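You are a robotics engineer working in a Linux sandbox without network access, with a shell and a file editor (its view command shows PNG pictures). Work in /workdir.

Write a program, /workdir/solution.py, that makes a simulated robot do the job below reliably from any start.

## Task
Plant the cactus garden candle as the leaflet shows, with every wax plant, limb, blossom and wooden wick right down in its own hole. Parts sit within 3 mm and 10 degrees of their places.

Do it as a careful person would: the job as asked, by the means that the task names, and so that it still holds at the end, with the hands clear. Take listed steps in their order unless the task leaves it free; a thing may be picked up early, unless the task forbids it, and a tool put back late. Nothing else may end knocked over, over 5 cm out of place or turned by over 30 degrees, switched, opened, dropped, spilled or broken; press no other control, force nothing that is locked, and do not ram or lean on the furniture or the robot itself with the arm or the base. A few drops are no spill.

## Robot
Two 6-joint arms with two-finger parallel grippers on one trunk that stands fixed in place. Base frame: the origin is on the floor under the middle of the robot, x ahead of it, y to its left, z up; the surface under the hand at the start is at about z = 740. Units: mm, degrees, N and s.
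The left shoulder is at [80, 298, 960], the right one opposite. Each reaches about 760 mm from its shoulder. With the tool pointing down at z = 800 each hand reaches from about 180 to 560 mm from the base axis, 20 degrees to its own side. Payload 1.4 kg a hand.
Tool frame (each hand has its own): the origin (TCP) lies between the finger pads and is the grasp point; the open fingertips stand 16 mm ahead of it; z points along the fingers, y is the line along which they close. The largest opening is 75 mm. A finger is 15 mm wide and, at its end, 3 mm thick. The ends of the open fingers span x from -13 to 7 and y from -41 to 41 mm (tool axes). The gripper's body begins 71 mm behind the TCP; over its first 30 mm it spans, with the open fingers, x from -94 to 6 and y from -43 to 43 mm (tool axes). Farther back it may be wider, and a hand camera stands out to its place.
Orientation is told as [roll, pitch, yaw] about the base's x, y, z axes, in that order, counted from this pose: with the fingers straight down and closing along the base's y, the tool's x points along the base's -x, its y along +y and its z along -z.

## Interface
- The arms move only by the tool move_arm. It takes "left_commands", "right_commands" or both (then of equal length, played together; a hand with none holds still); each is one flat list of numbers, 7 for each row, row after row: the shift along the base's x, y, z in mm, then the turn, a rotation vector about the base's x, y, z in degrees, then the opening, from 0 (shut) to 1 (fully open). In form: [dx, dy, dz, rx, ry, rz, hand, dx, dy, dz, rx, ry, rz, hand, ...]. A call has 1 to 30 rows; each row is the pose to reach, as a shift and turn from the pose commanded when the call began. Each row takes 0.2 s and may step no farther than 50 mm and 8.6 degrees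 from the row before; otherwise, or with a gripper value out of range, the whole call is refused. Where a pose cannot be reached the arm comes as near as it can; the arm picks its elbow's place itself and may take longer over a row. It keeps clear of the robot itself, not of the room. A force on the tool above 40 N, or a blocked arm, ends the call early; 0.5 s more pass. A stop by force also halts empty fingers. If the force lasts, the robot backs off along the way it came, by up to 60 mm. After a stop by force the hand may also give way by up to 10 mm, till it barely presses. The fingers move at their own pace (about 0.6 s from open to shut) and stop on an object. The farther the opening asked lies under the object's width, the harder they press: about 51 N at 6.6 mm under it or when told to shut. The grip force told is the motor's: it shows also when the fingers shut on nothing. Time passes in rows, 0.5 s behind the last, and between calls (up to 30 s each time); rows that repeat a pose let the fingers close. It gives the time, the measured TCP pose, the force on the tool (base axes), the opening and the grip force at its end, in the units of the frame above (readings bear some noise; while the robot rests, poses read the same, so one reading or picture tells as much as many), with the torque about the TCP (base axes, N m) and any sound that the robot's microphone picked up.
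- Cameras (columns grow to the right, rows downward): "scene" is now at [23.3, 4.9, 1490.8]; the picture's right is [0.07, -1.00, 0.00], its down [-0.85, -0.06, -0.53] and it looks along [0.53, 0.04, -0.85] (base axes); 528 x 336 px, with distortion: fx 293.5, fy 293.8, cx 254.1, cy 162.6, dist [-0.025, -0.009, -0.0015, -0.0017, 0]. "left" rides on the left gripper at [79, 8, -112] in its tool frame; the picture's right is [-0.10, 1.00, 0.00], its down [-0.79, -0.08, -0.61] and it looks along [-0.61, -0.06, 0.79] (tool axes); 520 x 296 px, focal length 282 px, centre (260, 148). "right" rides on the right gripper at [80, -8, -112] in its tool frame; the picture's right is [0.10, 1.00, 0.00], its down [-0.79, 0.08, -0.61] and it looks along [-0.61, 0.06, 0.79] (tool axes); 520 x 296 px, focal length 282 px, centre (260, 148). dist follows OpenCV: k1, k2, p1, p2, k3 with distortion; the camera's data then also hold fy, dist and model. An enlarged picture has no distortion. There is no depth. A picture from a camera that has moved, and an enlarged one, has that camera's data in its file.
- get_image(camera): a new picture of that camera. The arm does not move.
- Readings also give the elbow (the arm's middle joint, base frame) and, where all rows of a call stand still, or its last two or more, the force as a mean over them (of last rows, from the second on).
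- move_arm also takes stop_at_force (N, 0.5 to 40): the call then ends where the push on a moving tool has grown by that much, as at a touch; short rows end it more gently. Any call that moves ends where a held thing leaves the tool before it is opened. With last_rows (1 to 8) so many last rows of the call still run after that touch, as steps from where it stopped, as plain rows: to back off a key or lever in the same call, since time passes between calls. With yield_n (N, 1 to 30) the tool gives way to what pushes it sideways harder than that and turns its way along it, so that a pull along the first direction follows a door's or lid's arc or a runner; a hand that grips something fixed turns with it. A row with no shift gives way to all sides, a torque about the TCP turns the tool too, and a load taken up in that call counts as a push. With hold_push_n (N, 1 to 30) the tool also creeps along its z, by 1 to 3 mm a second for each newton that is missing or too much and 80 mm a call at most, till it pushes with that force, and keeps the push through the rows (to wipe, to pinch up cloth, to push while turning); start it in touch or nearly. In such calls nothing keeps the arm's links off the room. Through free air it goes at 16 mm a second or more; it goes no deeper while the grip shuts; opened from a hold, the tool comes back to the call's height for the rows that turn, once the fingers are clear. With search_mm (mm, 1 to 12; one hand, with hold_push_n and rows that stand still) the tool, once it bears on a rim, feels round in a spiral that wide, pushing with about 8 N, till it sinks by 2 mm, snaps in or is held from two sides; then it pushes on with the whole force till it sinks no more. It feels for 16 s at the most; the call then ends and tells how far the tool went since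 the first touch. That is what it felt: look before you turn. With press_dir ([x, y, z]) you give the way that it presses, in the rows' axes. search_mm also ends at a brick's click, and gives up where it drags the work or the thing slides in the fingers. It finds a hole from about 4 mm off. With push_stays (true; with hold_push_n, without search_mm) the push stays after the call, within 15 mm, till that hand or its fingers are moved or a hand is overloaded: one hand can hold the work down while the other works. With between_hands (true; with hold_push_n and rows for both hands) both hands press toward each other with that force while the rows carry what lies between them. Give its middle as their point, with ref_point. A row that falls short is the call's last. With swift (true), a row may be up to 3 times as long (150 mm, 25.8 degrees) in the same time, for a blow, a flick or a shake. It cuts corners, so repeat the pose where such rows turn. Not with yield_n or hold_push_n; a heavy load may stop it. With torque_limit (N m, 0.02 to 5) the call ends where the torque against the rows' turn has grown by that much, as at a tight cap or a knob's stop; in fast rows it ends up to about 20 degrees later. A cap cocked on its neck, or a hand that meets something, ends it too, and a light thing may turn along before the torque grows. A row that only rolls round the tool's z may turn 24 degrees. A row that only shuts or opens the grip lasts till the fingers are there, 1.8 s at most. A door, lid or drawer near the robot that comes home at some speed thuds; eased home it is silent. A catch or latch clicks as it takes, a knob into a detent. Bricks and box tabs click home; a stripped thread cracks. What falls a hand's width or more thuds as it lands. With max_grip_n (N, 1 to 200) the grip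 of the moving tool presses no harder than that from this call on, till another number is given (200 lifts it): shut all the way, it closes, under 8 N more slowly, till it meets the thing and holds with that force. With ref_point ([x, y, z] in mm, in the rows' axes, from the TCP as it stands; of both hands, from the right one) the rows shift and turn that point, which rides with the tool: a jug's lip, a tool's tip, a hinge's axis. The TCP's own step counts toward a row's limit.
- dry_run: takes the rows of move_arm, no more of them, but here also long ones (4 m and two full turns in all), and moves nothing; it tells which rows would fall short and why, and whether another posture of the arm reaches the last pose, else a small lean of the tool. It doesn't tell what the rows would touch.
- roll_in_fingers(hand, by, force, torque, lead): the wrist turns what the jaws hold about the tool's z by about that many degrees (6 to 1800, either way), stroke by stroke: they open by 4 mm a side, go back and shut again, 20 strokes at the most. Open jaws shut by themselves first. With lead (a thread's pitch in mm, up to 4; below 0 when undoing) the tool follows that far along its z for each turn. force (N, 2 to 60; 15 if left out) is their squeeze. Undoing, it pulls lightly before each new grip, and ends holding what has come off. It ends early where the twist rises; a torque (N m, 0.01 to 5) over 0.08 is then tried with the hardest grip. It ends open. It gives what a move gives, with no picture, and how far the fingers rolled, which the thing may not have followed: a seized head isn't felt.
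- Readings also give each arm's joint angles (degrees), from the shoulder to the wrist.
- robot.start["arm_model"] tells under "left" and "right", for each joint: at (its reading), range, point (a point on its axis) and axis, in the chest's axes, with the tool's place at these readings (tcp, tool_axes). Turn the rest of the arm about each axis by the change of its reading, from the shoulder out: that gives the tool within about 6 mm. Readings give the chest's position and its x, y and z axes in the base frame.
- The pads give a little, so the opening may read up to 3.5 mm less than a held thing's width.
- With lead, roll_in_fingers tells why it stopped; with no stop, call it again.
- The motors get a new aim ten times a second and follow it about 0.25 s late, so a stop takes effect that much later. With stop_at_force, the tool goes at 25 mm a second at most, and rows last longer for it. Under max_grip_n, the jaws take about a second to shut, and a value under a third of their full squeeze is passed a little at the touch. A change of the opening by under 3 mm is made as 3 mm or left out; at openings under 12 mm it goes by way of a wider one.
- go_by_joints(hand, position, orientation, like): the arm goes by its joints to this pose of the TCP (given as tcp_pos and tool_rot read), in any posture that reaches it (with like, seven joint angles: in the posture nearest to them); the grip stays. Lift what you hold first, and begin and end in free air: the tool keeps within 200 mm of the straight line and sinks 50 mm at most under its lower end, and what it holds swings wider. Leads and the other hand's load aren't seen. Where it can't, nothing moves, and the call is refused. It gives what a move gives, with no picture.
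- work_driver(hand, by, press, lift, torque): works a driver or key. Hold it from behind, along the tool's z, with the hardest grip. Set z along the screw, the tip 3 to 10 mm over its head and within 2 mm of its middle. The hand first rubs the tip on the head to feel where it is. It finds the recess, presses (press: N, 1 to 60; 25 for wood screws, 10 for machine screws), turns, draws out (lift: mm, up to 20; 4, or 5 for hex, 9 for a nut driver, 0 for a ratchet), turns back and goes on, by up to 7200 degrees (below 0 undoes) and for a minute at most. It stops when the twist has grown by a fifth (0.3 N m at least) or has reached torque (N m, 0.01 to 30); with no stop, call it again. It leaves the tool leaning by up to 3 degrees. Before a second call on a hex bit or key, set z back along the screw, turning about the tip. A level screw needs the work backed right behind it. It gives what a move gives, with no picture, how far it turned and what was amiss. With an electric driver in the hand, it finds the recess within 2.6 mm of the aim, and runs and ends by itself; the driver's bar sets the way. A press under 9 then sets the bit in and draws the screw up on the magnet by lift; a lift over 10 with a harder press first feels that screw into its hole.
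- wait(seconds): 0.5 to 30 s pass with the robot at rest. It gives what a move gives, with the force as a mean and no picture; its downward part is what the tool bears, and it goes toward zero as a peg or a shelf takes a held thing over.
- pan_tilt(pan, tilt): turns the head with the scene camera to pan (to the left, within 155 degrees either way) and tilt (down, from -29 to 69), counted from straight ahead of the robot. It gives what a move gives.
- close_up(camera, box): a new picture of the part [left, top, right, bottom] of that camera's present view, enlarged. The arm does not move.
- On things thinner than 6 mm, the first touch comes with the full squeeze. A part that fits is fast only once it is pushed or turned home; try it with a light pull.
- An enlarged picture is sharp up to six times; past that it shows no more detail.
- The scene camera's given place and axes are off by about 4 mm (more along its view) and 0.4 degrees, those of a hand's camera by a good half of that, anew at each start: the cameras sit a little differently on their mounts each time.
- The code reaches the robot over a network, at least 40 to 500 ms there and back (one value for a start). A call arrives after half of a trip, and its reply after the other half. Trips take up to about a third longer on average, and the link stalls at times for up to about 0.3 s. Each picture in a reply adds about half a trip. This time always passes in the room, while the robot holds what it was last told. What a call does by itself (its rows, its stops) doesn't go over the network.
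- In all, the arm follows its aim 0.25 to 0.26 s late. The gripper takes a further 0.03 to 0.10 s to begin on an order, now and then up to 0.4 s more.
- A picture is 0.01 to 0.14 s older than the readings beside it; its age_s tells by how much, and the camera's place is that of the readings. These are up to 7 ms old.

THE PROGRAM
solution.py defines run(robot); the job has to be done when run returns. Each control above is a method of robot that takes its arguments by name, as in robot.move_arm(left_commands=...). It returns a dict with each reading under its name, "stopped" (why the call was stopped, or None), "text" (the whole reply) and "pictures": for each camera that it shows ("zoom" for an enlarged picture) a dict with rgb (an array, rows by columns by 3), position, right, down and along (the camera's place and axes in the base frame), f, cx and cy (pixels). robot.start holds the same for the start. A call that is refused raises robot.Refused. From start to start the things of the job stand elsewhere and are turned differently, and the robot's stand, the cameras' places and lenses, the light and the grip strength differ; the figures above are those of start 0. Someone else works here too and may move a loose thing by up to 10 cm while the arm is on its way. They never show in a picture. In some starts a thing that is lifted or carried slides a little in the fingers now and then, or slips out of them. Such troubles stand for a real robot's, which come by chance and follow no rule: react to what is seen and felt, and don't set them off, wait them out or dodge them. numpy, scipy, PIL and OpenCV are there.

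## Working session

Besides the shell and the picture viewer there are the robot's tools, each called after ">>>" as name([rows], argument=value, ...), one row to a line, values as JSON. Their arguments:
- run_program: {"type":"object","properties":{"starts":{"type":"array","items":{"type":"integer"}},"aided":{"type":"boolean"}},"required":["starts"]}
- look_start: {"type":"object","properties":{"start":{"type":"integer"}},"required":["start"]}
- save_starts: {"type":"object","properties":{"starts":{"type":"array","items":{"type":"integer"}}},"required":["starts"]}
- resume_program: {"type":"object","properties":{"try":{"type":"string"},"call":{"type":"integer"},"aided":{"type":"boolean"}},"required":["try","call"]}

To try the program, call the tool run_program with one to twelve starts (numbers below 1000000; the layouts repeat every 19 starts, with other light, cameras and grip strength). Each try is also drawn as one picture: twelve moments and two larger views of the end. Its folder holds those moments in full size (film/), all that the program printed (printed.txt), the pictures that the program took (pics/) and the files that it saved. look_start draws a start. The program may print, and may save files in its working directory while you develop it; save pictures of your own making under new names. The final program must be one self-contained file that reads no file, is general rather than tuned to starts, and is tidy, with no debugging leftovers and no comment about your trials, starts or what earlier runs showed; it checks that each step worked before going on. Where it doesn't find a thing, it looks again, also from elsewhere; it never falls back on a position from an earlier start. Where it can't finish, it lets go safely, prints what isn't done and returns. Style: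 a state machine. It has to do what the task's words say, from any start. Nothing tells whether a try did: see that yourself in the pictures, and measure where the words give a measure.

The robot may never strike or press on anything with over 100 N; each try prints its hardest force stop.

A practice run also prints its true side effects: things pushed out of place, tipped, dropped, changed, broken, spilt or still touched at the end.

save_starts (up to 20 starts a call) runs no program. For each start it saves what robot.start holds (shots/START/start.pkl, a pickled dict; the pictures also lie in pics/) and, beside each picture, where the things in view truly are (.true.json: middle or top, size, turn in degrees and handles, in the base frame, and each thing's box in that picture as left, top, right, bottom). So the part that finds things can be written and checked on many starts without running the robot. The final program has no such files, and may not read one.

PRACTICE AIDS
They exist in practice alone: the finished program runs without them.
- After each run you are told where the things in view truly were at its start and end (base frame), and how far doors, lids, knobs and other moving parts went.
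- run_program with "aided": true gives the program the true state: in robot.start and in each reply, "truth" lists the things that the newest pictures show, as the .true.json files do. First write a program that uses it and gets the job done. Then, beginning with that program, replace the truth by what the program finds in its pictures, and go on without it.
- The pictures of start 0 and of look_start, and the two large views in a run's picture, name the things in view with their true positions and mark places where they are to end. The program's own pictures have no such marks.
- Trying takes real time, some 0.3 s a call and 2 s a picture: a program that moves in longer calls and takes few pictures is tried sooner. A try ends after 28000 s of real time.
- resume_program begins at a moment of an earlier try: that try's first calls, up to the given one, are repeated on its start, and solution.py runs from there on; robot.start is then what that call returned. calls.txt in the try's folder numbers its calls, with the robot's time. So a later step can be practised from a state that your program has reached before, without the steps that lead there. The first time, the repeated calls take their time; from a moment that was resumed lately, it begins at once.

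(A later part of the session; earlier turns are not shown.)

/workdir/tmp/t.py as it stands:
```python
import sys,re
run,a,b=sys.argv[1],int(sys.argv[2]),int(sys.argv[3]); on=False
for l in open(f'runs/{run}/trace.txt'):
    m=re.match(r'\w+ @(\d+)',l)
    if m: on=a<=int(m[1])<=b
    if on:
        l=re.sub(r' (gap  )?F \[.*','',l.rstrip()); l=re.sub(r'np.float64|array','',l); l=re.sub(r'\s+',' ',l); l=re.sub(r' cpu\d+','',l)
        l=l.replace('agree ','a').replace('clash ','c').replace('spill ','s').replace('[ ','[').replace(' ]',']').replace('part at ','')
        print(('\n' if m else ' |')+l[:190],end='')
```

```bash
cd /workdir && echo /workdir/runs/039_start82/cp/1029.pkl > tmp/resume.txt; python tmp/t.py $(ls runs | grep _start84 | tail -1) 0 9999 | cut -c1-300
```

```text
choose @333 t408
pick @333 t408 green trunk right cost 6.3 lean 8 w 53 at [-222. 123. 762.] tilt 91 | r creep [2.4 0.9 2.6] | refit#0 green trunk True FAR a0.85 c0.00 s0.00 moved [0.7 1.9 -5.1] [-8.8 1.8 -1.1] r(0.4)[-0. -0.] | r creep [-0.6 0.4 -0.9] | closed right 25.2 18.9 | TROUBLE the fingers have not closed on
recover @343 t434
take_stock @344 t435 | holes 12.0 shift 0.1 | identify green [-198. 91. 761.] [('green trunk', ([-231.3, 118.1, 761.7]), ([0.62, -0.79, -0.01]), (0.93))]
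choose @359 t451
pick @359 t451 green trunk right cost 7.6 lean 17 w 53 at [-231. 118. 762.] tilt 90 | r creep [-0.5 -1.5 -0.2] | refit#1 green trunk True a0.84 c0.00 s0.00 moved [-0. 1.4 -4.2] [-4.6 -2.6 -1.6] r(0.4)[0.1 -0.1] | r creep [0. 1.2 0.9] | closed right 52.2 19.2 | withdraw True 28
check_hold @371 t478 | refit#2 green trunk True a0.77 c0.00 s0.02 moved [-0.4 0.5 -0.4] [-1.7 -0.6 -1.1] r(0.4)[0. 0.1]
plan_on @373 t478
hand_over @373 t478 cost 5.5 w 25 | l creep [0.6 1. -1.] | refit#3 green trunk True a0.63 c0.00 s0.00 moved [0.5 -2.4 2.7] [-2.2 -4.6 -3.4] l(2.0)[-0.8 -0.3] r(0.4)[0.1 0.1] s(1.0)[-0.2 0.2] | l creep [-0.8 0.2 -0.] | closed left 26.3 18.5
check_hold @389 t507 | refit#4 green trunk True a0.69 c0.00 s0.00 moved [-1.9 2.3 -4.9] [1.1 4.4 1.8] l(1.0)[0.7 0.7] r(0.4)[0.2 -0.1] s(1.0)[-0.1 0.4]
plan_on @395 t507
line_up @395 t507 cost 0.2 lean 43 to [30. 5. 783.] | l creep [2.2 -1.2 7.3] | refit#5 green trunk True a0.57 c0.00 s0.00 moved [-0.5 0.8 0.] [-0.9 -0.8 0.6] l(0.4)[-0.1 0.4] r(0.4)[0.2 -0.7] s(1.0)[-0.3 0.1] r(0.4)[-0.1 0.2]
insert @413 t531 | l creep [1.8 -1.2 2.1] | l creep [1.4 -0.9 2.4] | l creep [1.5 -0.6 2.2] | press 1.5 0 [-0.9 -0.7 2.4] | press 1.5 0 [-0.6 -1.2 -0.] | press 0.5 0 [-0.4 -1.3 0.4] | refit#6 green trunk True a0.47 c0.00 s0.00 moved [0.6 -0.8 0.2] [-0.6 0.2 -0.] l(0.4)[0.2 -0.1] r(0.3)[-0. 0.2] s(1.
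release @425 t547 | refit#7 green trunk True a0.72 c0.00 s0.00 moved [-0. 0. 0.6] [0. 0. 0.5] l(0.4)[0.1 0.2] r(0.3)[0.1 0.] s(1.0)[0. -0.]
take_stock @432 t554 | holes 12.0 shift 0.2
```

>>> resume_program(try="039_start82", call=1029)

```text
start 82: the program ran to its end; ended at 1628 s after 90 calls; force stops 0; side effects: none; picture: runs/043_start82/film.png
truly, at the start (base frame, mm): large barrel cactus middle [653.0, 280.0, 777.0], turned -90.0 degrees; tall cactus trunk middle [436.0, 389.0, 765.0], turned -61.0 degrees; small barrel cactus middle [588.0, 411.0, 767.0], turned 107.0 degrees; large cactus pad middle [653.0, -120.0, 785.0], turned 0.0 degrees; cactus arm middle [484.0, -163.0, 769.0], turned -142.0 degrees; cactus arm middle [436.0, -100.0, 769.0], turned -159.0 degrees; small cactus pad middle [558.0, 275.0, 774.0], turned -90.0 degrees; small cactus pad middle [558.0, 350.0, 774.0], turned -90.0 degrees; pink blossom middle [509.0, 457.0, 760.0], turned 21.0 degrees; yellow blossom middle [495.0, -34.0, 760.0], turned -38.0 degrees; orange blossom middle [504.0, -212.0, 760.0], turned -66.0 degrees; purple rosette middle [703.0, -298.0, 763.0], turned 67.0 degrees; green rosette middle [394.0, 199.0, 762.0], turned 27.0 degrees; red rosette middle [486.0, 220.0, 763.0], turned -141.0 degrees; blue rosette middle [484.0, 457.0, 760.0], turned -173.0 degrees; white rosette middle [398.0, -259.0, 762.0], turned -142.0 degrees
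truly, at the end (base frame, mm): large barrel cactus middle [639.0, 178.0, 797.0], turned -101.0 degrees; tall cactus trunk middle [643.0, 85.0, 822.0], turned -90.0 degrees; small barrel cactus middle [581.0, 100.0, 792.0], turned 82.0 degrees; large cactus pad middle [643.0, -14.0, 805.0], turned -92.0 degrees; cactus arm middle [484.0, -163.0, 769.0], turned -142.0 degrees; cactus arm middle [436.0, -100.0, 769.0], turned -159.0 degrees; small cactus pad middle [558.0, 275.0, 774.0], turned -90.0 degrees; small cactus pad middle [558.0, 350.0, 774.0], turned -90.0 degrees; pink blossom middle [509.0, 457.0, 760.0], turned 21.0 degrees; yellow blossom middle [495.0, -34.0, 760.0], turned -38.0 degrees; orange blossom middle [504.0, -212.0, 760.0], turned -66.0 degrees; purple rosette middle [579.0, 192.0, 788.0], turned 50.0 degrees; green rosette middle [579.0, 148.0, 787.0], turned 33.0 degrees; red rosette middle [579.0, 52.0, 788.0], turned -154.0 degrees; blue rosette middle [579.0, 9.0, 787.0], turned 132.0 degrees; white rosette middle [579.0, -34.0, 787.0], turned 145.0 degrees
planted 11 missing ['green arm', 'green arm', 'lime small pad', 'lime small pad', 'yellow blossom', 'pink blossom', 'orange blossom'] real 128 cpu 10 mem 198
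```

```bash
cd /workdir && python tmp/t.py $(ls runs | grep _start82 | tail -1) 0 9999 | cut -c1-420
```

```text
take_stock @1029 t1492 | holes 12.0 shift 0.2 | identify white [-149. -49. 760.] [('white pale rosette', ([-151.8, -48.1, 766.6]), ([-0.05, -0.02, -1.]), (1.08))]
choose @1047 t1514
pick @1047 t1514 white pale rosette right cost 11.5 lean 12 w 31 at [-152. -48. 767.] tilt 177 | r creep [-2.2 -0.6 -1.] | refit#0 white pale rosette True a0.70 c0.13 s0.00 moved [0.8 1.4 0.1] [2.1 0.2 0.3] l(2.3)[-1.5 0.7] r(0.4)[0. 0.3] s(1.0)[0.2 0.6] | r creep [-0. -0.9 -0.1] | closed right 27.7 16.3 | withdraw True 33
check_hold @1059 t1539 | refit#1 white pale rosette True a0.27 c0.06 s0.00 moved [1. 0.8 1.8] [-0.1 0.1 -0.] r(0.4)[0.1 0.3] s(1.0)[0.6 -0.1]
plan_on @1062 t1539
hand_over @1062 t1539 cost 8.8 w 31 | l creep [-0.4 0.3 1.] | refit#2 white pale rosette True a0.20 c0.00 s0.00 moved [-1.4 0.4 0.1] [0. 0.1 0.1] l(0.4)[0.2 -0.] r(2.0)[-0.3 -0.2] | l creep [0.1 0.1 0.5] | closed left 28.1 17.9
check_hold @1078 t1573 | refit#3 white pale rosette True a0.41 c0.00 s0.00 moved [-0.2 -0.2 -0.4] [-0.5 0.3 -0.3] l(0.4)[-0. 0.] r(1.5)[-1.3 0.3] s(1.0)[0.2 0.5]
plan_on @1083 t1573
line_up @1083 t1573 cost 0.6 lean 38 to [-34. -114. 783.] | l creep [-0.8 -1.2 2.8] | refit#4 white pale rosette True a0.21 c0.01 s0.00 moved [0.1 -0.4 -0.6] [-0.3 -0. 0.] l(0.4)[0.1 0.4] r(0.4)[0.2 -0.1] r(0.4)[0.2 -0.1]
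insert @1095 t1593 | l creep [0.1 -0.1 -0.5] | press 1.5 0 [0.1 1.2 3.4] | press 1.5 0 [0. 0.6 0.2] | press 0.5 0 [0.5 0.8 0.7] | refit#5 white pale rosette False a0.02 c0.00 s0.02 moved [0.4 0.5 -0.] [0. -0. 0.] l(1.0)[0.3 -0.] r(0.3)[0. 0.] | refit#6 white pale rosette False a0.02 c0.01 s0.01 moved [0.4 0.5 -0.] [0.1 -0. 0.] l(1.0)[0.3 -0.] r(0.3)[0. 0.]
release @1105 t1606 | refit#7 white pale rosette True a0.45 c0.00 s0.04 moved [-0.2 -0.3 1.1] [0.4 -0.1 -0.] l(0.4)[-0.4 0.1] r(0.3)[0. 0.]
take_stock @1110 t1613 | holes 12.0 shift 0.2
```

```bash
cd /workdir && sh build.sh src/dev3.py src/dev4.py tmp/e.py && rm -rf runs/0[12][0-9]_start*/pics runs/03[0-7]_start*/pics
```

```text
(no output)
```

>>> run_program(starts=[78,80,83,85,87,88,90,92,93,101])

```text
start 78: the program ran to its end; ended at 2010 s after 1245 calls; force stops 0; side effects: none; picture: runs/044_start78/film.png
truly, at the start (base frame, mm): large barrel cactus middle [553.0, 280.0, 777.0], turned -90.0 degrees; small barrel cactus middle [566.0, 470.0, 767.0], turned -131.0 degrees; large cactus pad middle [553.0, -120.0, 785.0], turned 0.0 degrees; cactus arm middle [604.0, -150.0, 769.0], turned 155.0 degrees; cactus arm middle [419.0, -113.0, 769.0], turned 134.0 degrees; small cactus pad middle [458.0, 275.0, 774.0], turned -90.0 degrees; small cactus pad middle [458.0, 350.0, 774.0], turned -90.0 degrees; pink blossom middle [413.0, 401.0, 760.0], turned -36.0 degrees; yellow blossom middle [415.0, -170.0, 760.0], turned 177.0 degrees; orange blossom middle [508.0, -192.0, 760.0], turned 46.0 degrees; purple rosette middle [396.0, -53.0, 763.0], turned 121.0 degrees; green rosette middle [355.0, 379.0, 760.0], turned 18.0 degrees; red rosette middle [313.0, 475.0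, 763.0], turned -75.0 degrees; blue rosette middle [301.0, 287.0, 762.0], turned 26.0 degrees; white rosette middle [289.0, -59.0, 753.0], turned 54.0 degrees; wooden wick middle [363.0, -195.0, 769.0], turned -90.0 degrees
truly, at the end (base frame, mm): large barrel cactus middle [538.0, 178.0, 797.0], turned -121.0 degrees; tall cactus trunk middle [543.0, 85.0, 822.0], turned -90.0 degrees; small barrel cactus middle [481.0, 101.0, 792.0], turned -170.0 degrees; large cactus pad middle [543.0, -14.0, 805.0], turned -89.0 degrees; cactus arm middle [543.0, 53.0, 848.0], turned 175.0 degrees; cactus arm middle [543.0, 117.0, 836.0], turned 117.0 degrees; small cactus pad middle [543.0, -32.0, 847.0], turned -88.0 degrees; small cactus pad middle [542.0, 4.0, 847.0], turned 91.0 degrees; pink blossom middle [538.0, 178.0, 823.0], turned -66.0 degrees; yellow blossom middle [542.0, 85.0, 872.0], turned -153.0 degrees; orange blossom middle [481.0, 101.0, 813.0], turned -120.0 degrees; purple rosette middle [479.0, 192.0, 788.0], turned 116.0 degrees; green rosette middle [479.0, 148.0, 787.0], turned 88.0 degrees; red rosette middle [479.0, 52.0, 788.0], turned -161.0 degrees; blue rosette middle [479.0, 9.0, 787.0], turned -119.0 degrees; white rosette middle [479.0, -34.0, 787.0], turned 60.0 degrees
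planted 18 missing [] real 2667 cpu 125 mem 528

start 80: the program ran to its end; ended at 2078 s after 1366 calls; force stops 0; side effects: none; picture: runs/044_start80/film.png
truly, at the start (base frame, mm): large barrel cactus middle [553.0, 130.0, 777.0], turned -90.0 degrees; tall cactus trunk middle [518.0, 215.0, 764.0], turned 147.0 degrees; small barrel cactus middle [516.0, 338.0, 758.0], turned -34.0 degrees; large cactus pad middle [553.0, -270.0, 785.0], turned 0.0 degrees; cactus arm middle [600.0, -455.0, 769.0], turned -128.0 degrees; cactus arm middle [400.0, -415.0, 769.0], turned 53.0 degrees; small cactus pad middle [458.0, 125.0, 774.0], turned -90.0 degrees; small cactus pad middle [458.0, 200.0, 774.0], turned -90.0 degrees; pink blossom middle [434.0, 274.0, 760.0], turned 167.0 degrees; orange blossom middle [421.0, -363.0, 760.0], turned -57.0 degrees; purple rosette middle [363.0, -136.0, 763.0], turned -170.0 degrees; green rosette middle [323.0, 55.0, 762.0], turned -62.0 degrees; red rosette middle [606.0, 268.0, 763.0], turned -10.0 degrees; blue rosette middle [306.0, 161.0, 762.0], turned 180.0 degrees; wooden wick middle [363.0, -345.0, 769.0], turned -90.0 degrees; wooden wick middle [363.0, -420.0, 769.0], turned -90.0 degrees
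truly, at the end (base frame, mm): large barrel cactus middle [539.0, 28.0, 797.0], turned -100.0 degrees; tall cactus trunk middle [543.0, -65.0, 822.0], turned -90.0 degrees; small barrel cactus middle [481.0, -50.0, 792.0], turned -83.0 degrees; large cactus pad middle [543.0, -164.0, 805.0], turned -90.0 degrees; cactus arm middle [543.0, -97.0, 848.0], turned -86.0 degrees; cactus arm middle [543.0, -33.0, 836.0], turned 34.0 degrees; small cactus pad middle [543.0, -146.0, 847.0], turned 88.0 degrees; small cactus pad middle [543.0, -182.0, 847.0], turned -90.0 degrees; pink blossom middle [538.0, 28.0, 823.0], turned 136.0 degrees; yellow blossom middle [543.0, -65.0, 872.0], turned 45.0 degrees; orange blossom middle [480.0, -50.0, 813.0], turned 24.0 degrees; purple rosette middle [479.0, 42.0, 788.0], turned -162.0 degrees; green rosette middle [479.0, -2.0, 787.0], turned 19.0 degrees; red rosette middle [479.0, -98.0, 788.0], turned -46.0 degrees; blue rosette middle [479.0, -141.0, 787.0], turned 129.0 degrees; white rosette middle [479.0, -184.0, 787.0], turned -45.0 degrees
planted 18 missing [] real 2765 cpu 128 mem 537

start 83: the program ran to its end; ended at 4386 s after 3511 calls; force stops 0; side effects: garden trunk on the floor; picture: runs/044_start83/film.png
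truly, at the start (base frame, mm): large barrel cactus middle [553.0, 230.0, 777.0], turned -89.0 degrees; tall cactus trunk middle [520.0, 237.0, 792.0], turned -90.0 degrees; small barrel cactus middle [527.0, 424.0, 767.0], turned -114.0 degrees; large cactus pad middle [553.0, -170.0, 785.0], turned 0.0 degrees; cactus arm middle [421.0, -367.0, 769.0], turned 3.0 degrees; cactus arm middle [267.0, -271.0, 748.0], turned 90.0 degrees; small cactus pad middle [458.0, 225.0, 774.0], turned -90.0 degrees; small cactus pad middle [458.0, 300.0, 774.0], turned -90.0 degrees; pink blossom middle [417.0, 291.0, 760.0], turned -42.0 degrees; yellow blossom middle [417.0, -111.0, 760.0], turned -110.0 degrees; orange blossom middle [503.0, -214.0, 760.0], turned -92.0 degrees; purple rosette middle [631.0, -263.0, 751.0], turned -123.0 degrees; green rosette middle [377.0, -67.0, 762.0], turned -3.0 degrees; red rosette middle [367.0, 152.0, 763.0], turned 109.0 degrees; blue rosette middle [328.0, 299.0, 762.0], turned 78.0 degrees; wooden wick middle [363.0, -245.0, 769.0], turned -90.0 degrees
truly, at the end (base frame, mm): large barrel cactus middle [539.0, 128.0, 797.0], turned -108.0 degrees; small barrel cactus middle [481.0, 50.0, 792.0], turned -158.0 degrees; large cactus pad middle [543.0, -64.0, 805.0], turned -89.0 degrees; cactus arm middle [421.0, -367.0, 769.0], turned 3.0 degrees; cactus arm middle [267.0, -271.0, 748.0], turned 90.0 degrees; small cactus pad middle [543.0, -46.0, 847.0], turned 90.0 degrees; small cactus pad middle [543.0, -82.0, 847.0], turned -87.0 degrees; pink blossom middle [539.0, 128.0, 823.0], turned -73.0 degrees; yellow blossom middle [417.0, -111.0, 760.0], turned -110.0 degrees; orange blossom middle [481.0, 50.0, 813.0],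 turned -64.0 degrees; purple rosette middle [479.0, 142.0, 788.0], turned -79.0 degrees; green rosette middle [479.0, 98.0, 787.0], turned 19.0 degrees; red rosette middle [479.0, 2.0, 788.0], turned 95.0 degrees; blue rosette middle [479.0, -41.0, 787.0], turned 40.0 degrees; white rosette middle [479.0, -84.0, 787.0], turned -14.0 degrees; wooden wick middle [515.0, -18.0, 789.0], turned -91.0 degrees
green trunk pick it is not seen before the fingers @ 348
green trunk release it is not seen to sit in its hole @ 438
planted 14 missing ['green trunk', 'green arm', 'green arm', 'yellow blossom'] real 4285 cpu 254 mem 522

start 85: the program ran to its end; ended at 1790 s after 1427 calls; force stops 0; side effects: none; picture: runs/044_start85/film.png
truly, at the start (base frame, mm): large barrel cactus middle [553.0, 180.0, 777.0], turned -90.0 degrees; tall cactus trunk middle [471.0, 376.0, 762.0], turned -56.0 degrees; small barrel cactus middle [589.0, 263.0, 767.0], turned 167.0 degrees; large cactus pad middle [553.0, -220.0, 785.0], turned 0.0 degrees; cactus arm middle [557.0, -250.0, 769.0], turned 167.0 degrees; cactus arm middle [338.0, -392.0, 769.0], turned -11.0 degrees; small cactus pad middle [458.0, 175.0, 774.0], turned -90.0 degrees; small cactus pad middle [458.0, 250.0, 774.0], turned -90.0 degrees; pink blossom middle [411.0, 339.0, 760.0], turned -137.0 degrees; yellow blossom middle [498.0, -195.0, 760.0], turned 97.0 degrees; orange blossom middle [505.0, -289.0, 760.0], turned -120.0 degrees; purple rosette middle [404.0, -264.0, 763.0], turned -72.0 degrees; green rosette middle [301.0, 10.0, 762.0], turned 122.0 degrees; red rosette middle [315.0, 148.0, 763.0], turned -92.0 degrees; blue rosette middle [339.0, 64.0, 762.0], turned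 -47.0 degrees; white rosette middle [401.0, -208.0, 762.0], turned -94.0 degrees
truly, at the end (base frame, mm): large barrel cactus middle [539.0, 78.0, 797.0], turned -109.0 degrees; tall cactus trunk middle [543.0, -15.0, 822.0], turned -88.0 degrees; small barrel cactus middle [481.0, 0.0, 792.0], turned 136.0 degrees; large cactus pad middle [543.0, -114.0, 805.0], turned -87.0 degrees; cactus arm middle [542.0, 17.0, 836.0], turned 135.0 degrees; cactus arm middle [544.0, -47.0, 848.0], turned 29.0 degrees; small cactus pad middle [544.0, -132.0, 847.0], turned -86.0 degrees; small cactus pad middle [542.0, -96.0, 847.0], turned 93.0 degrees; pink blossom middle [539.0, 78.0, 823.0], turned -179.0 degrees; yellow blossom middle [543.0, -15.0, 872.0], turned 96.0 degrees; orange blossom middle [481.0, 0.0, 813.0], turned -77.0 degrees; purple rosette middle [479.0, 92.0, 788.0], turned -42.0 degrees; green rosette middle [479.0, 48.0, 787.0], turned 113.0 degrees; red rosette middle [479.0, -48.0, 788.0], turned -76.0 degrees; blue rosette middle [479.0, -91.0, 787.0], turned -69.0 degrees; white rosette middle [479.0, -134.0, 787.0], turned 0.0 degrees
red rose pick it is not seen before the fingers @ 679
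green arm pick the fingers have not closed on it @ 948
planted 18 missing [] real 2606 cpu 146 mem 548

start 87: the program ran to its end; ended at 1914 s after 1425 calls; force stops 0; side effects: none; picture: runs/044_start87/film.png
truly, at the start (base frame, mm): large barrel cactus middle [608.0, 178.0, 772.0], turned 89.0 degrees; tall cactus trunk middle [398.0, 337.0, 762.0], turned 94.0 degrees; small barrel cactus middle [706.0, 352.0, 767.0], turned 98.0 degrees; large cactus pad middle [653.0, -220.0, 785.0], turned 0.0 degrees; cactus arm middle [389.0, -145.0, 760.0], turned 73.0 degrees; cactus arm middle [499.0, -188.0, 769.0], turned 148.0 degrees; small cactus pad middle [558.0, 175.0, 774.0], turned -90.0 degrees; small cactus pad middle [558.0, 250.0, 774.0], turned -90.0 degrees; pink blossom middle [575.0, 366.0, 760.0], turned 93.0 degrees; orange blossom middle [527.0, -310.0, 760.0], turned -40.0 degrees; purple rosette middle [399.0, -382.0, 763.0], turned 168.0 degrees; green rosette middle [405.0, 170.0, 762.0], turned -64.0 degrees; red rosette middle [419.0, 78.0, 763.0], turned -123.0 degrees; blue rosette middle [586.0, 326.0, 762.0], turned -91.0 degrees; white rosette middle [427.0, -220.0, 762.0], turned -120.0 degrees; wooden wick middle [463.0, -370.0, 769.0], turned -90.0 degrees
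truly, at the end (base frame, mm): large barrel cactus middle [639.0, 78.0, 797.0], turned 79.0 degrees; tall cactus trunk middle [643.0, -15.0, 822.0], turned -91.0 degrees; small barrel cactus middle [581.0, 0.0, 792.0], turned 101.0 degrees; large cactus pad middle [643.0, -114.0, 805.0], turned -89.0 degrees; cactus arm middle [642.0, -47.0, 848.0], turned 83.0 degrees; cactus arm middle [644.0, 17.0, 836.0], turned 157.0 degrees; small cactus pad middle [643.0, -133.0, 847.0], turned -88.0 degrees; small cactus pad middle [643.0, -96.0, 847.0], turned 91.0 degrees; pink blossom middle [640.0, 78.0, 823.0], turned 85.0 degrees; yellow blossom middle [643.0, -15.0, 872.0], turned 35.0 degrees; orange blossom middle [580.0, 0.0, 813.0], turned -5.0 degrees; purple rosette middle [579.0, 92.0, 788.0], turned -135.0 degrees; green rosette middle [579.0, 48.0, 787.0], turned -75.0 degrees; red rosette middle [579.0, -48.0, 788.0], turned -136.0 degrees; blue rosette middle [579.0, -91.0, 787.0], turned -113.0 degrees; white rosette middle [579.0, -134.0, 787.0], turned 152.0 degrees
white pale rosette pick it is not seen before the fingers @ 811
lime small pad insert it has not gone into its hole @ 1162
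planted 18 missing [] real 2739 cpu 156 mem 512

start 88: the program ran to its end; ended at 2067 s after 1421 calls; force stops 0; side effects: none; picture: runs/044_start88/film.png
truly, at the start (base frame, mm): large barrel cactus middle [553.0, 80.0, 777.0], turned -90.0 degrees; tall cactus trunk middle [570.0, 180.0, 764.0], turned -99.0 degrees; small barrel cactus middle [553.0, 230.0, 772.0], turned -90.0 degrees; cactus arm middle [420.0, -279.0, 769.0], turned 172.0 degrees; cactus arm middle [482.0, -439.0, 769.0], turned 51.0 degrees; small cactus pad middle [458.0, 75.0, 774.0], turned -90.0 degrees; small cactus pad middle [458.0, 150.0, 774.0], turned -90.0 degrees; pink blossom middle [379.0, 275.0, 760.0], turned 31.0 degrees; yellow blossom middle [415.0, -220.0, 760.0], turned 127.0 degrees; orange blossom middle [392.0, -413.0, 760.0], turned -121.0 degrees; purple rosette middle [313.0, -298.0, 763.0], turned -21.0 degrees; green rosette middle [302.0, -137.0, 762.0], turned 13.0 degrees; red rosette middle [314.0, 76.0, 763.0], turned 178.0 degrees; blue rosette middle [501.0, 270.0, 762.0], turned -154.0 degrees; white rosette middle [405.0, -104.0, 762.0], turned 88.0 degrees; wooden wick middle [363.0, -395.0, 769.0], turned -90.0 degrees
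truly, at the end (base frame, mm): large barrel cactus middle [540.0, -22.0, 797.0], turned -101.0 degrees; tall cactus trunk middle [543.0, -115.0, 822.0], turned -91.0 degrees; small barrel cactus middle [481.0, -100.0, 792.0], turned -119.0 degrees; large cactus pad middle [543.0, -214.0, 805.0], turned -90.0 degrees; cactus arm middle [544.0, -83.0, 836.0], turned 133.0 degrees; cactus arm middle [543.0, -147.0, 848.0], turned 94.0 degrees; small cactus pad middle [543.0, -233.0, 847.0], turned -90.0 degrees; small cactus pad middle [543.0, -196.0, 847.0], turned 89.0 degrees; pink blossom middle [540.0, -22.0, 823.0], turned 29.0 degrees; yellow blossom middle [543.0, -115.0, 872.0], turned 130.0 degrees; orange blossom middle [481.0, -100.0, 813.0], turned -50.0 degrees; purple rosette middle [479.0, -8.0, 788.0], turned 49.0 degrees; green rosette middle [479.0, -52.0, 787.0], turned 35.0 degrees; red rosette middle [479.0, -148.0, 788.0], turned 77.0 degrees; blue rosette middle [479.0, -191.0, 787.0], turned -150.0 degrees; white rosette middle [479.0, -234.0, 787.0], turned 128.0 degrees
green trunk pick it is not seen before the fingers @ 372
planted 18 missing [] real 2906 cpu 151 mem 549

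start 90: the program ran to its end; ended at 2341 s after 1540 calls; force stops 0; side effects: none; picture: runs/044_start90/film.png
truly, at the start (base frame, mm): large barrel cactus middle [683.0, 195.0, 771.0], turned -112.0 degrees; tall cactus trunk middle [442.0, 220.0, 764.0], turned 78.0 degrees; small barrel cactus middle [620.0, 330.0, 767.0], turned -165.0 degrees; large cactus pad middle [653.0, -220.0, 785.0], turned 0.0 degrees; cactus arm middle [598.0, -381.0, 769.0], turned 75.0 degrees; cactus arm middle [604.0, -294.0, 757.0], turned 88.0 degrees; small cactus pad middle [558.0, 175.0, 774.0], turned -90.0 degrees; small cactus pad middle [558.0, 250.0, 774.0], turned -90.0 degrees; pink blossom middle [565.0, 384.0, 751.0], turned -154.0 degrees; yellow blossom middle [532.0, -209.0, 760.0], turned 66.0 degrees; purple rosette middle [418.0, -140.0, 763.0], turned -150.0 degrees; green rosette middle [488.0, 26.0, 762.0], turned -40.0 degrees; red rosette middle [554.0, 283.0, 763.0], turned -114.0 degrees; blue rosette middle [498.0, 371.0, 762.0], turned 17.0 degrees; white rosette middle [474.0, -76.0, 762.0], turned -87.0 degrees; wooden wick middle [463.0, -295.0, 769.0], turned -90.0 degrees
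truly, at the end (base frame, mm): large barrel cactus middle [639.0, 78.0, 797.0], turned -120.0 degrees; tall cactus trunk middle [643.0, -15.0, 822.0], turned -90.0 degrees; small barrel cactus middle [581.0, 0.0, 792.0], turned 168.0 degrees; large cactus pad middle [643.0, -114.0, 805.0], turned -88.0 degrees; cactus arm middle [643.0, 17.0, 836.0], turned 44.0 degrees; cactus arm middle [643.0, -47.0, 848.0], turned 145.0 degrees; small cactus pad middle [644.0, -132.0, 847.0], turned -85.0 degrees; small cactus pad middle [642.0, -96.0, 847.0], turned 91.0 degrees; pink blossom middle [639.0, 77.0, 823.0], turned 118.0 degrees; yellow blossom middle [643.0, -15.0, 872.0], turned 88.0 degrees; orange blossom middle [581.0, -1.0, 813.0], turned -43.0 degrees; purple rosette middle [579.0, 92.0, 788.0], turned -131.0 degrees; green rosette middle [579.0, 48.0, 787.0], turned -39.0 degrees; red rosette middle [579.0, -48.0, 788.0], turned 138.0 degrees; blue rosette middle [579.0, -91.0, 787.0], turned -34.0 degrees; white rosette middle [579.0, -134.0, 787.0], turned -73.0 degrees
green arm pick the fingers have not closed on it @ 904
planted 18 missing [] real 3053 cpu 149 mem 556

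start 92: the program ran to its end; ended at 1764 s after 1424 calls; force stops 0; side effects: none; picture: runs/044_start92/film.png
truly, at the start (base frame, mm): large barrel cactus middle [645.0, 271.0, 772.0], turned 89.0 degrees; tall cactus trunk middle [434.0, 121.0, 762.0], turned -4.0 degrees; large cactus pad middle [603.0, -170.0, 785.0], turned 0.0 degrees; cactus arm middle [549.0, -288.0, 769.0], turned -101.0 degrees; cactus arm middle [574.0, -354.0, 769.0], turned 106.0 degrees; small cactus pad middle [508.0, 225.0, 774.0], turned -90.0 degrees; small cactus pad middle [508.0, 300.0, 774.0], turned -90.0 degrees; pink blossom middle [468.0, 404.0, 760.0], turned -33.0 degrees; yellow blossom middle [447.0, -221.0, 760.0], turned 107.0 degrees; orange blossom middle [475.0, -267.0, 760.0], turned -22.0 degrees; purple rosette middle [335.0, -349.0, 754.0], turned -70.0 degrees; green rosette middle [411.0, 63.0, 762.0], turned 14.0 degrees; red rosette middle [335.0, 373.0, 754.0], turned -139.0 degrees; blue rosette middle [441.0, 288.0, 760.0], turned 137.0 degrees; white rosette middle [472.0, -319.0, 762.0], turned -178.0 degrees; wooden wick middle [413.0, -245.0, 769.0], turned -90.0 degrees
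truly, at the end (base frame, mm): large barrel cactus middle [589.0, 128.0, 797.0], turned 70.0 degrees; tall cactus trunk middle [593.0, 35.0, 822.0], turned -90.0 degrees; small barrel cactus middle [530.0, 50.0, 792.0], turned 104.0 degrees; large cactus pad middle [593.0, -64.0, 805.0], turned -89.0 degrees; cactus arm middle [593.0, 3.0, 848.0], turned -70.0 degrees; cactus arm middle [593.0, 66.0, 836.0], turned 89.0 degrees; small cactus pad middle [593.0, -83.0, 847.0], turned -88.0 degrees; small cactus pad middle [593.0, -46.0, 847.0], turned 91.0 degrees; pink blossom middle [588.0, 128.0, 823.0], turned -71.0 degrees; yellow blossom middle [593.0, 35.0, 872.0], turned 131.0 degrees; orange blossom middle [531.0, 50.0, 813.0], turned 11.0 degrees; purple rosette middle [529.0, 142.0, 788.0], turned 22.0 degrees; green rosette middle [529.0, 98.0, 787.0], turned 25.0 degrees; red rosette middle [529.0, 2.0, 788.0], turned 131.0 degrees; blue rosette middle [529.0, -41.0, 787.0], turned 129.0 degrees; white rosette middle [529.0, -84.0, 787.0], turned -127.0 degrees
lime large pad hand_over the right arm did not get through: stopped in row 7 (right hand): the held thing left the  @ 371
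lime large pad pick the fingers have not closed on it @ 415
green arm insert the right arm does not reach there @ 944
green arm line_up the right arm does not reach there @ 949
lime small pad insert it has not gone into its hole @ 1172
planted 18 missing [] real 2618 cpu 143 mem 568

start 93: the program ran to its end; ended at 2177 s after 1694 calls; force stops 0; side effects: none; picture: runs/044_start93/film.png
truly, at the start (base frame, mm): large barrel cactus middle [541.0, 158.0, 771.0], turned 21.0 degrees; tall cactus trunk middle [553.0, 205.0, 802.0], turned 0.0 degrees; small barrel cactus middle [508.0, 260.0, 767.0], turned 130.0 degrees; large cactus pad middle [553.0, -270.0, 785.0], turned 0.0 degrees; cactus arm middle [603.0, -113.0, 769.0], turned -10.0 degrees; small cactus pad middle [458.0, 125.0, 774.0], turned -90.0 degrees; small cactus pad middle [458.0, 200.0, 774.0], turned -90.0 degrees; pink blossom middle [418.0, 260.0, 760.0], turned -25.0 degrees; yellow blossom middle [410.0, -226.0, 760.0], turned 126.0 degrees; orange blossom middle [402.0, -328.0, 760.0], turned 176.0 degrees; purple rosette middle [341.0, -210.0, 763.0], turned 81.0 degrees; green rosette middle [457.0, 336.0, 753.0], turned 132.0 degrees; red rosette middle [287.0, 7.0, 754.0], turned 41.0 degrees; blue rosette middle [295.0, 278.0, 762.0], turned -65.0 degrees; white rosette middle [317.0, -96.0, 762.0], turned -5.0 degrees; wooden wick middle [363.0, -345.0, 769.0], turned -90.0 degrees
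truly, at the end (base frame, mm): large barrel cactus middle [539.0, 28.0, 797.0], turned -36.0 degrees; tall cactus trunk middle [543.0, -65.0, 822.0], turned -90.0 degrees; small barrel cactus middle [481.0, -49.0, 792.0], turned -87.0 degrees; large cactus pad middle [543.0, -164.0, 805.0], turned -90.0 degrees; cactus arm middle [543.0, -96.0, 848.0], turned -37.0 degrees; cactus arm middle [543.0, -33.0, 836.0], turned -28.0 degrees; small cactus pad middle [543.0, -146.0, 847.0], turned 90.0 degrees; small cactus pad middle [543.0, -182.0, 847.0], turned -90.0 degrees; pink blossom middle [539.0, 28.0, 823.0], turned -35.0 degrees; yellow blossom middle [543.0, -65.0, 872.0], turned 153.0 degrees; orange blossom middle [481.0, -49.0, 813.0], turned -129.0 degrees; purple rosette middle [479.0, 43.0, 788.0], turned 99.0 degrees; green rosette middle [479.0, -2.0, 787.0], turned -107.0 degrees; red rosette middle [479.0, -98.0, 788.0], turned 12.0 degrees; blue rosette middle [479.0, -141.0, 787.0], turned 61.0 degrees; white rosette middle [479.0, -184.0, 787.0], turned -98.0 degrees
teal small barrel insert it has not gone into its hole @ 663
teal small barrel insert it has not gone into its hole @ 682
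teal small barrel insert it has not gone into its hole @ 702
teal small barrel insert it has not gone into its hole @ 737
planted 18 missing [] real 3102 cpu 162 mem 544

start 101: the program ran to its end; ended at 2088 s after 1692 calls; force stops 0; side effects: none; picture: runs/044_start101/film.png
truly, at the start (base frame, mm): large barrel cactus middle [653.0, 280.0, 777.0], turned -90.0 degrees; tall cactus trunk middle [436.0, 389.0, 765.0], turned -61.0 degrees; small barrel cactus middle [588.0, 411.0, 767.0], turned 107.0 degrees; large cactus pad middle [653.0, -120.0, 785.0], turned 0.0 degrees; cactus arm middle [484.0, -163.0, 769.0], turned -142.0 degrees; cactus arm middle [436.0, -100.0, 769.0], turned -159.0 degrees; small cactus pad middle [558.0, 275.0, 774.0], turned -90.0 degrees; small cactus pad middle [558.0, 350.0, 774.0], turned -90.0 degrees; pink blossom middle [509.0, 457.0, 760.0], turned 21.0 degrees; yellow blossom middle [495.0, -34.0, 760.0], turned -38.0 degrees; orange blossom middle [504.0, -212.0, 760.0], turned -66.0 degrees; purple rosette middle [703.0, -298.0, 763.0], turned 67.0 degrees; green rosette middle [394.0, 199.0, 762.0], turned 27.0 degrees; red rosette middle [486.0, 220.0, 763.0], turned -141.0 degrees; blue rosette middle [484.0, 457.0, 760.0], turned -173.0 degrees; white rosette middle [398.0, -259.0, 762.0], turned -142.0 degrees
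truly, at the end (base frame, mm): large barrel cactus middle [639.0, 178.0, 797.0], turned -101.0 degrees; tall cactus trunk middle [643.0, 85.0, 822.0], turned -89.0 degrees; small barrel cactus middle [581.0, 100.0, 792.0], turned 87.0 degrees; large cactus pad middle [643.0, -14.0, 805.0], turned -90.0 degrees; cactus arm middle [644.0, 53.0, 848.0], turned -136.0 degrees; cactus arm middle [643.0, 117.0, 836.0], turned -149.0 degrees; small cactus pad middle [643.0, -32.0, 847.0], turned -90.0 degrees; small cactus pad middle [643.0, 5.0, 847.0], turned 90.0 degrees; pink blossom middle [639.0, 178.0, 823.0], turned 131.0 degrees; yellow blossom middle [643.0, 85.0, 872.0], turned 54.0 degrees; orange blossom middle [582.0, 100.0, 813.0], turned -55.0 degrees; purple rosette middle [579.0, 192.0, 788.0], turned 50.0 degrees; green rosette middle [579.0, 148.0, 787.0], turned 25.0 degrees; red rosette middle [579.0, 52.0, 788.0], turned -130.0 degrees; blue rosette middle [579.0, 9.0, 787.0], turned 146.0 degrees; white rosette middle [579.0, -34.0, 787.0], turned -107.0 degrees
white pale rosette insert it has not gone into its hole @ 1097
yellow blossom pick it is not seen before the fingers @ 1433
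planted 18 missing [] real 2934 cpu 178 mem 543
```

```bash
cd /workdir; python tmp/t.py 044_start83 320 520 | cut -c1-220 | head -150
```

```text
release @326 t373 | refit#4 green large barrel True a0.75 c0.00 s0.01 moved [-0.1 0.1 -0.3] [-0.7 -0.1 0.6] l(0.4)[0.3 0.1] r(0.4)[0.3 0.1] s(1.0)[0.1 0.1]
take_stock @332 t378 | holes 11.0 shift 0.1
choose @340 t390
pick @340 t390 green trunk left cost 0.5 lean 20 w 25 at [-12. 205. 758.] tilt 30 | l creep [1.1 -0. 2.7] | refit#5 green trunk False FAR a0.25 c0.18 s0.08 moved [13.8 13.9 0.6] [17.9 -12.5 25.1] l(0.4)[-0.2 0.3] s(1.0)[
recover @348 t407
take_stock @349 t409 | holes 11.0 shift 0.0 | identify green [8. 207. 793.] [('green trunk', ([-5.5, 218.9, 772.4]), ([0.97, 0.18, -0.16]), (0.85))]
choose @364 t425
pick @364 t425 green trunk left cost 7.2 lean 38 w 25 at [-5. 219. 772.] tilt 99 | l creep [-0.2 -0.2 0.2] | refit#6 green trunk True a0.55 c0.00 s0.00 moved [0.4 0.9 1.4] [-0.2 2. -0.4] l(2.0)[2.1 -0.6] | l creep [0.1 0
check_hold @376 t456 | refit#7 green trunk True a0.44 c0.00 s0.00 moved [-0.5 0.1 -1.5] [-0.7 -1.4 0.4] l(0.4)[-0. -0.2]
plan_on @378 t456
hand_over @378 t456 cost 5.4 w 25 | r creep [1.1 0.4 1.9] | refit#8 green trunk True a0.56 c0.00 s0.02 moved [0.6 0.8 -0.3] [-4.2 -1.1 -1.5] l(0.4)[-0.3 0.2] r(0.4)[0.5 -0.1] s(1.0)[-0.4 -0.1] | r creep [0.7 0.4 0.6] | c
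check_hold @394 t480 | refit#9 green trunk True a0.58 c0.01 s0.01 moved [0.2 0.6 -0.4] [-0.5 -0.8 -0.5] l(0.4)[0.1 0.3] r(0.4)[0.2 -0.2] s(1.0)[-0.2 0.2]
plan_on @402 t480
line_up @402 t480 cost 0.9 lean 32 to [30. 5. 783.] | r creep [1.7 1.3 2.6] | refit#10 green trunk True a0.51 c0.01 s0.00 moved [-0.6 -0.5 1.1] [-0.4 -1.3 -0.1] l(0.4)[-0.1 0.3] r(0.4)[0.1 -0.2] s(1.0)[-0.3 -0.4] l(0.4)[
insert @415 t499 | r creep [-0.2 0.4 0.5] | press 1.5 0 [-0.4 0.1 1.7] | press 1.5 0 [-0.2 0.1 -0.6] | press 0.5 0 [0. 0. -0.3] | refit#11 green trunk True a0.46 c0.00 s0.00 moved [2.6 0.1 -0.9] [0.2 -1.8 0.6] l(0.3)[-0.
release @424 t510 | refit#12 green trunk False a0.20 c0.09 s0.01 moved [0.5 -0. 10.3] [2.1 -4.8 2.4] l(0.3)[-0.4 -0.4] r(0.4)[0.2 1.9] s(1.0)[3.7 2.] | refit#13 green trunk False a0.07 c0.55 s0.01 moved [0.3 0.7 0.6] [-5
recover @438 t524
take_stock @439 t527 | !! None ['heard: thud, thud'] | holes 12.0 shift 0.0 | identify green [-274. 178. 761.] [] | identify green [-268. -164. 761.] [] | identify green [-270. 151. 761.] []
```

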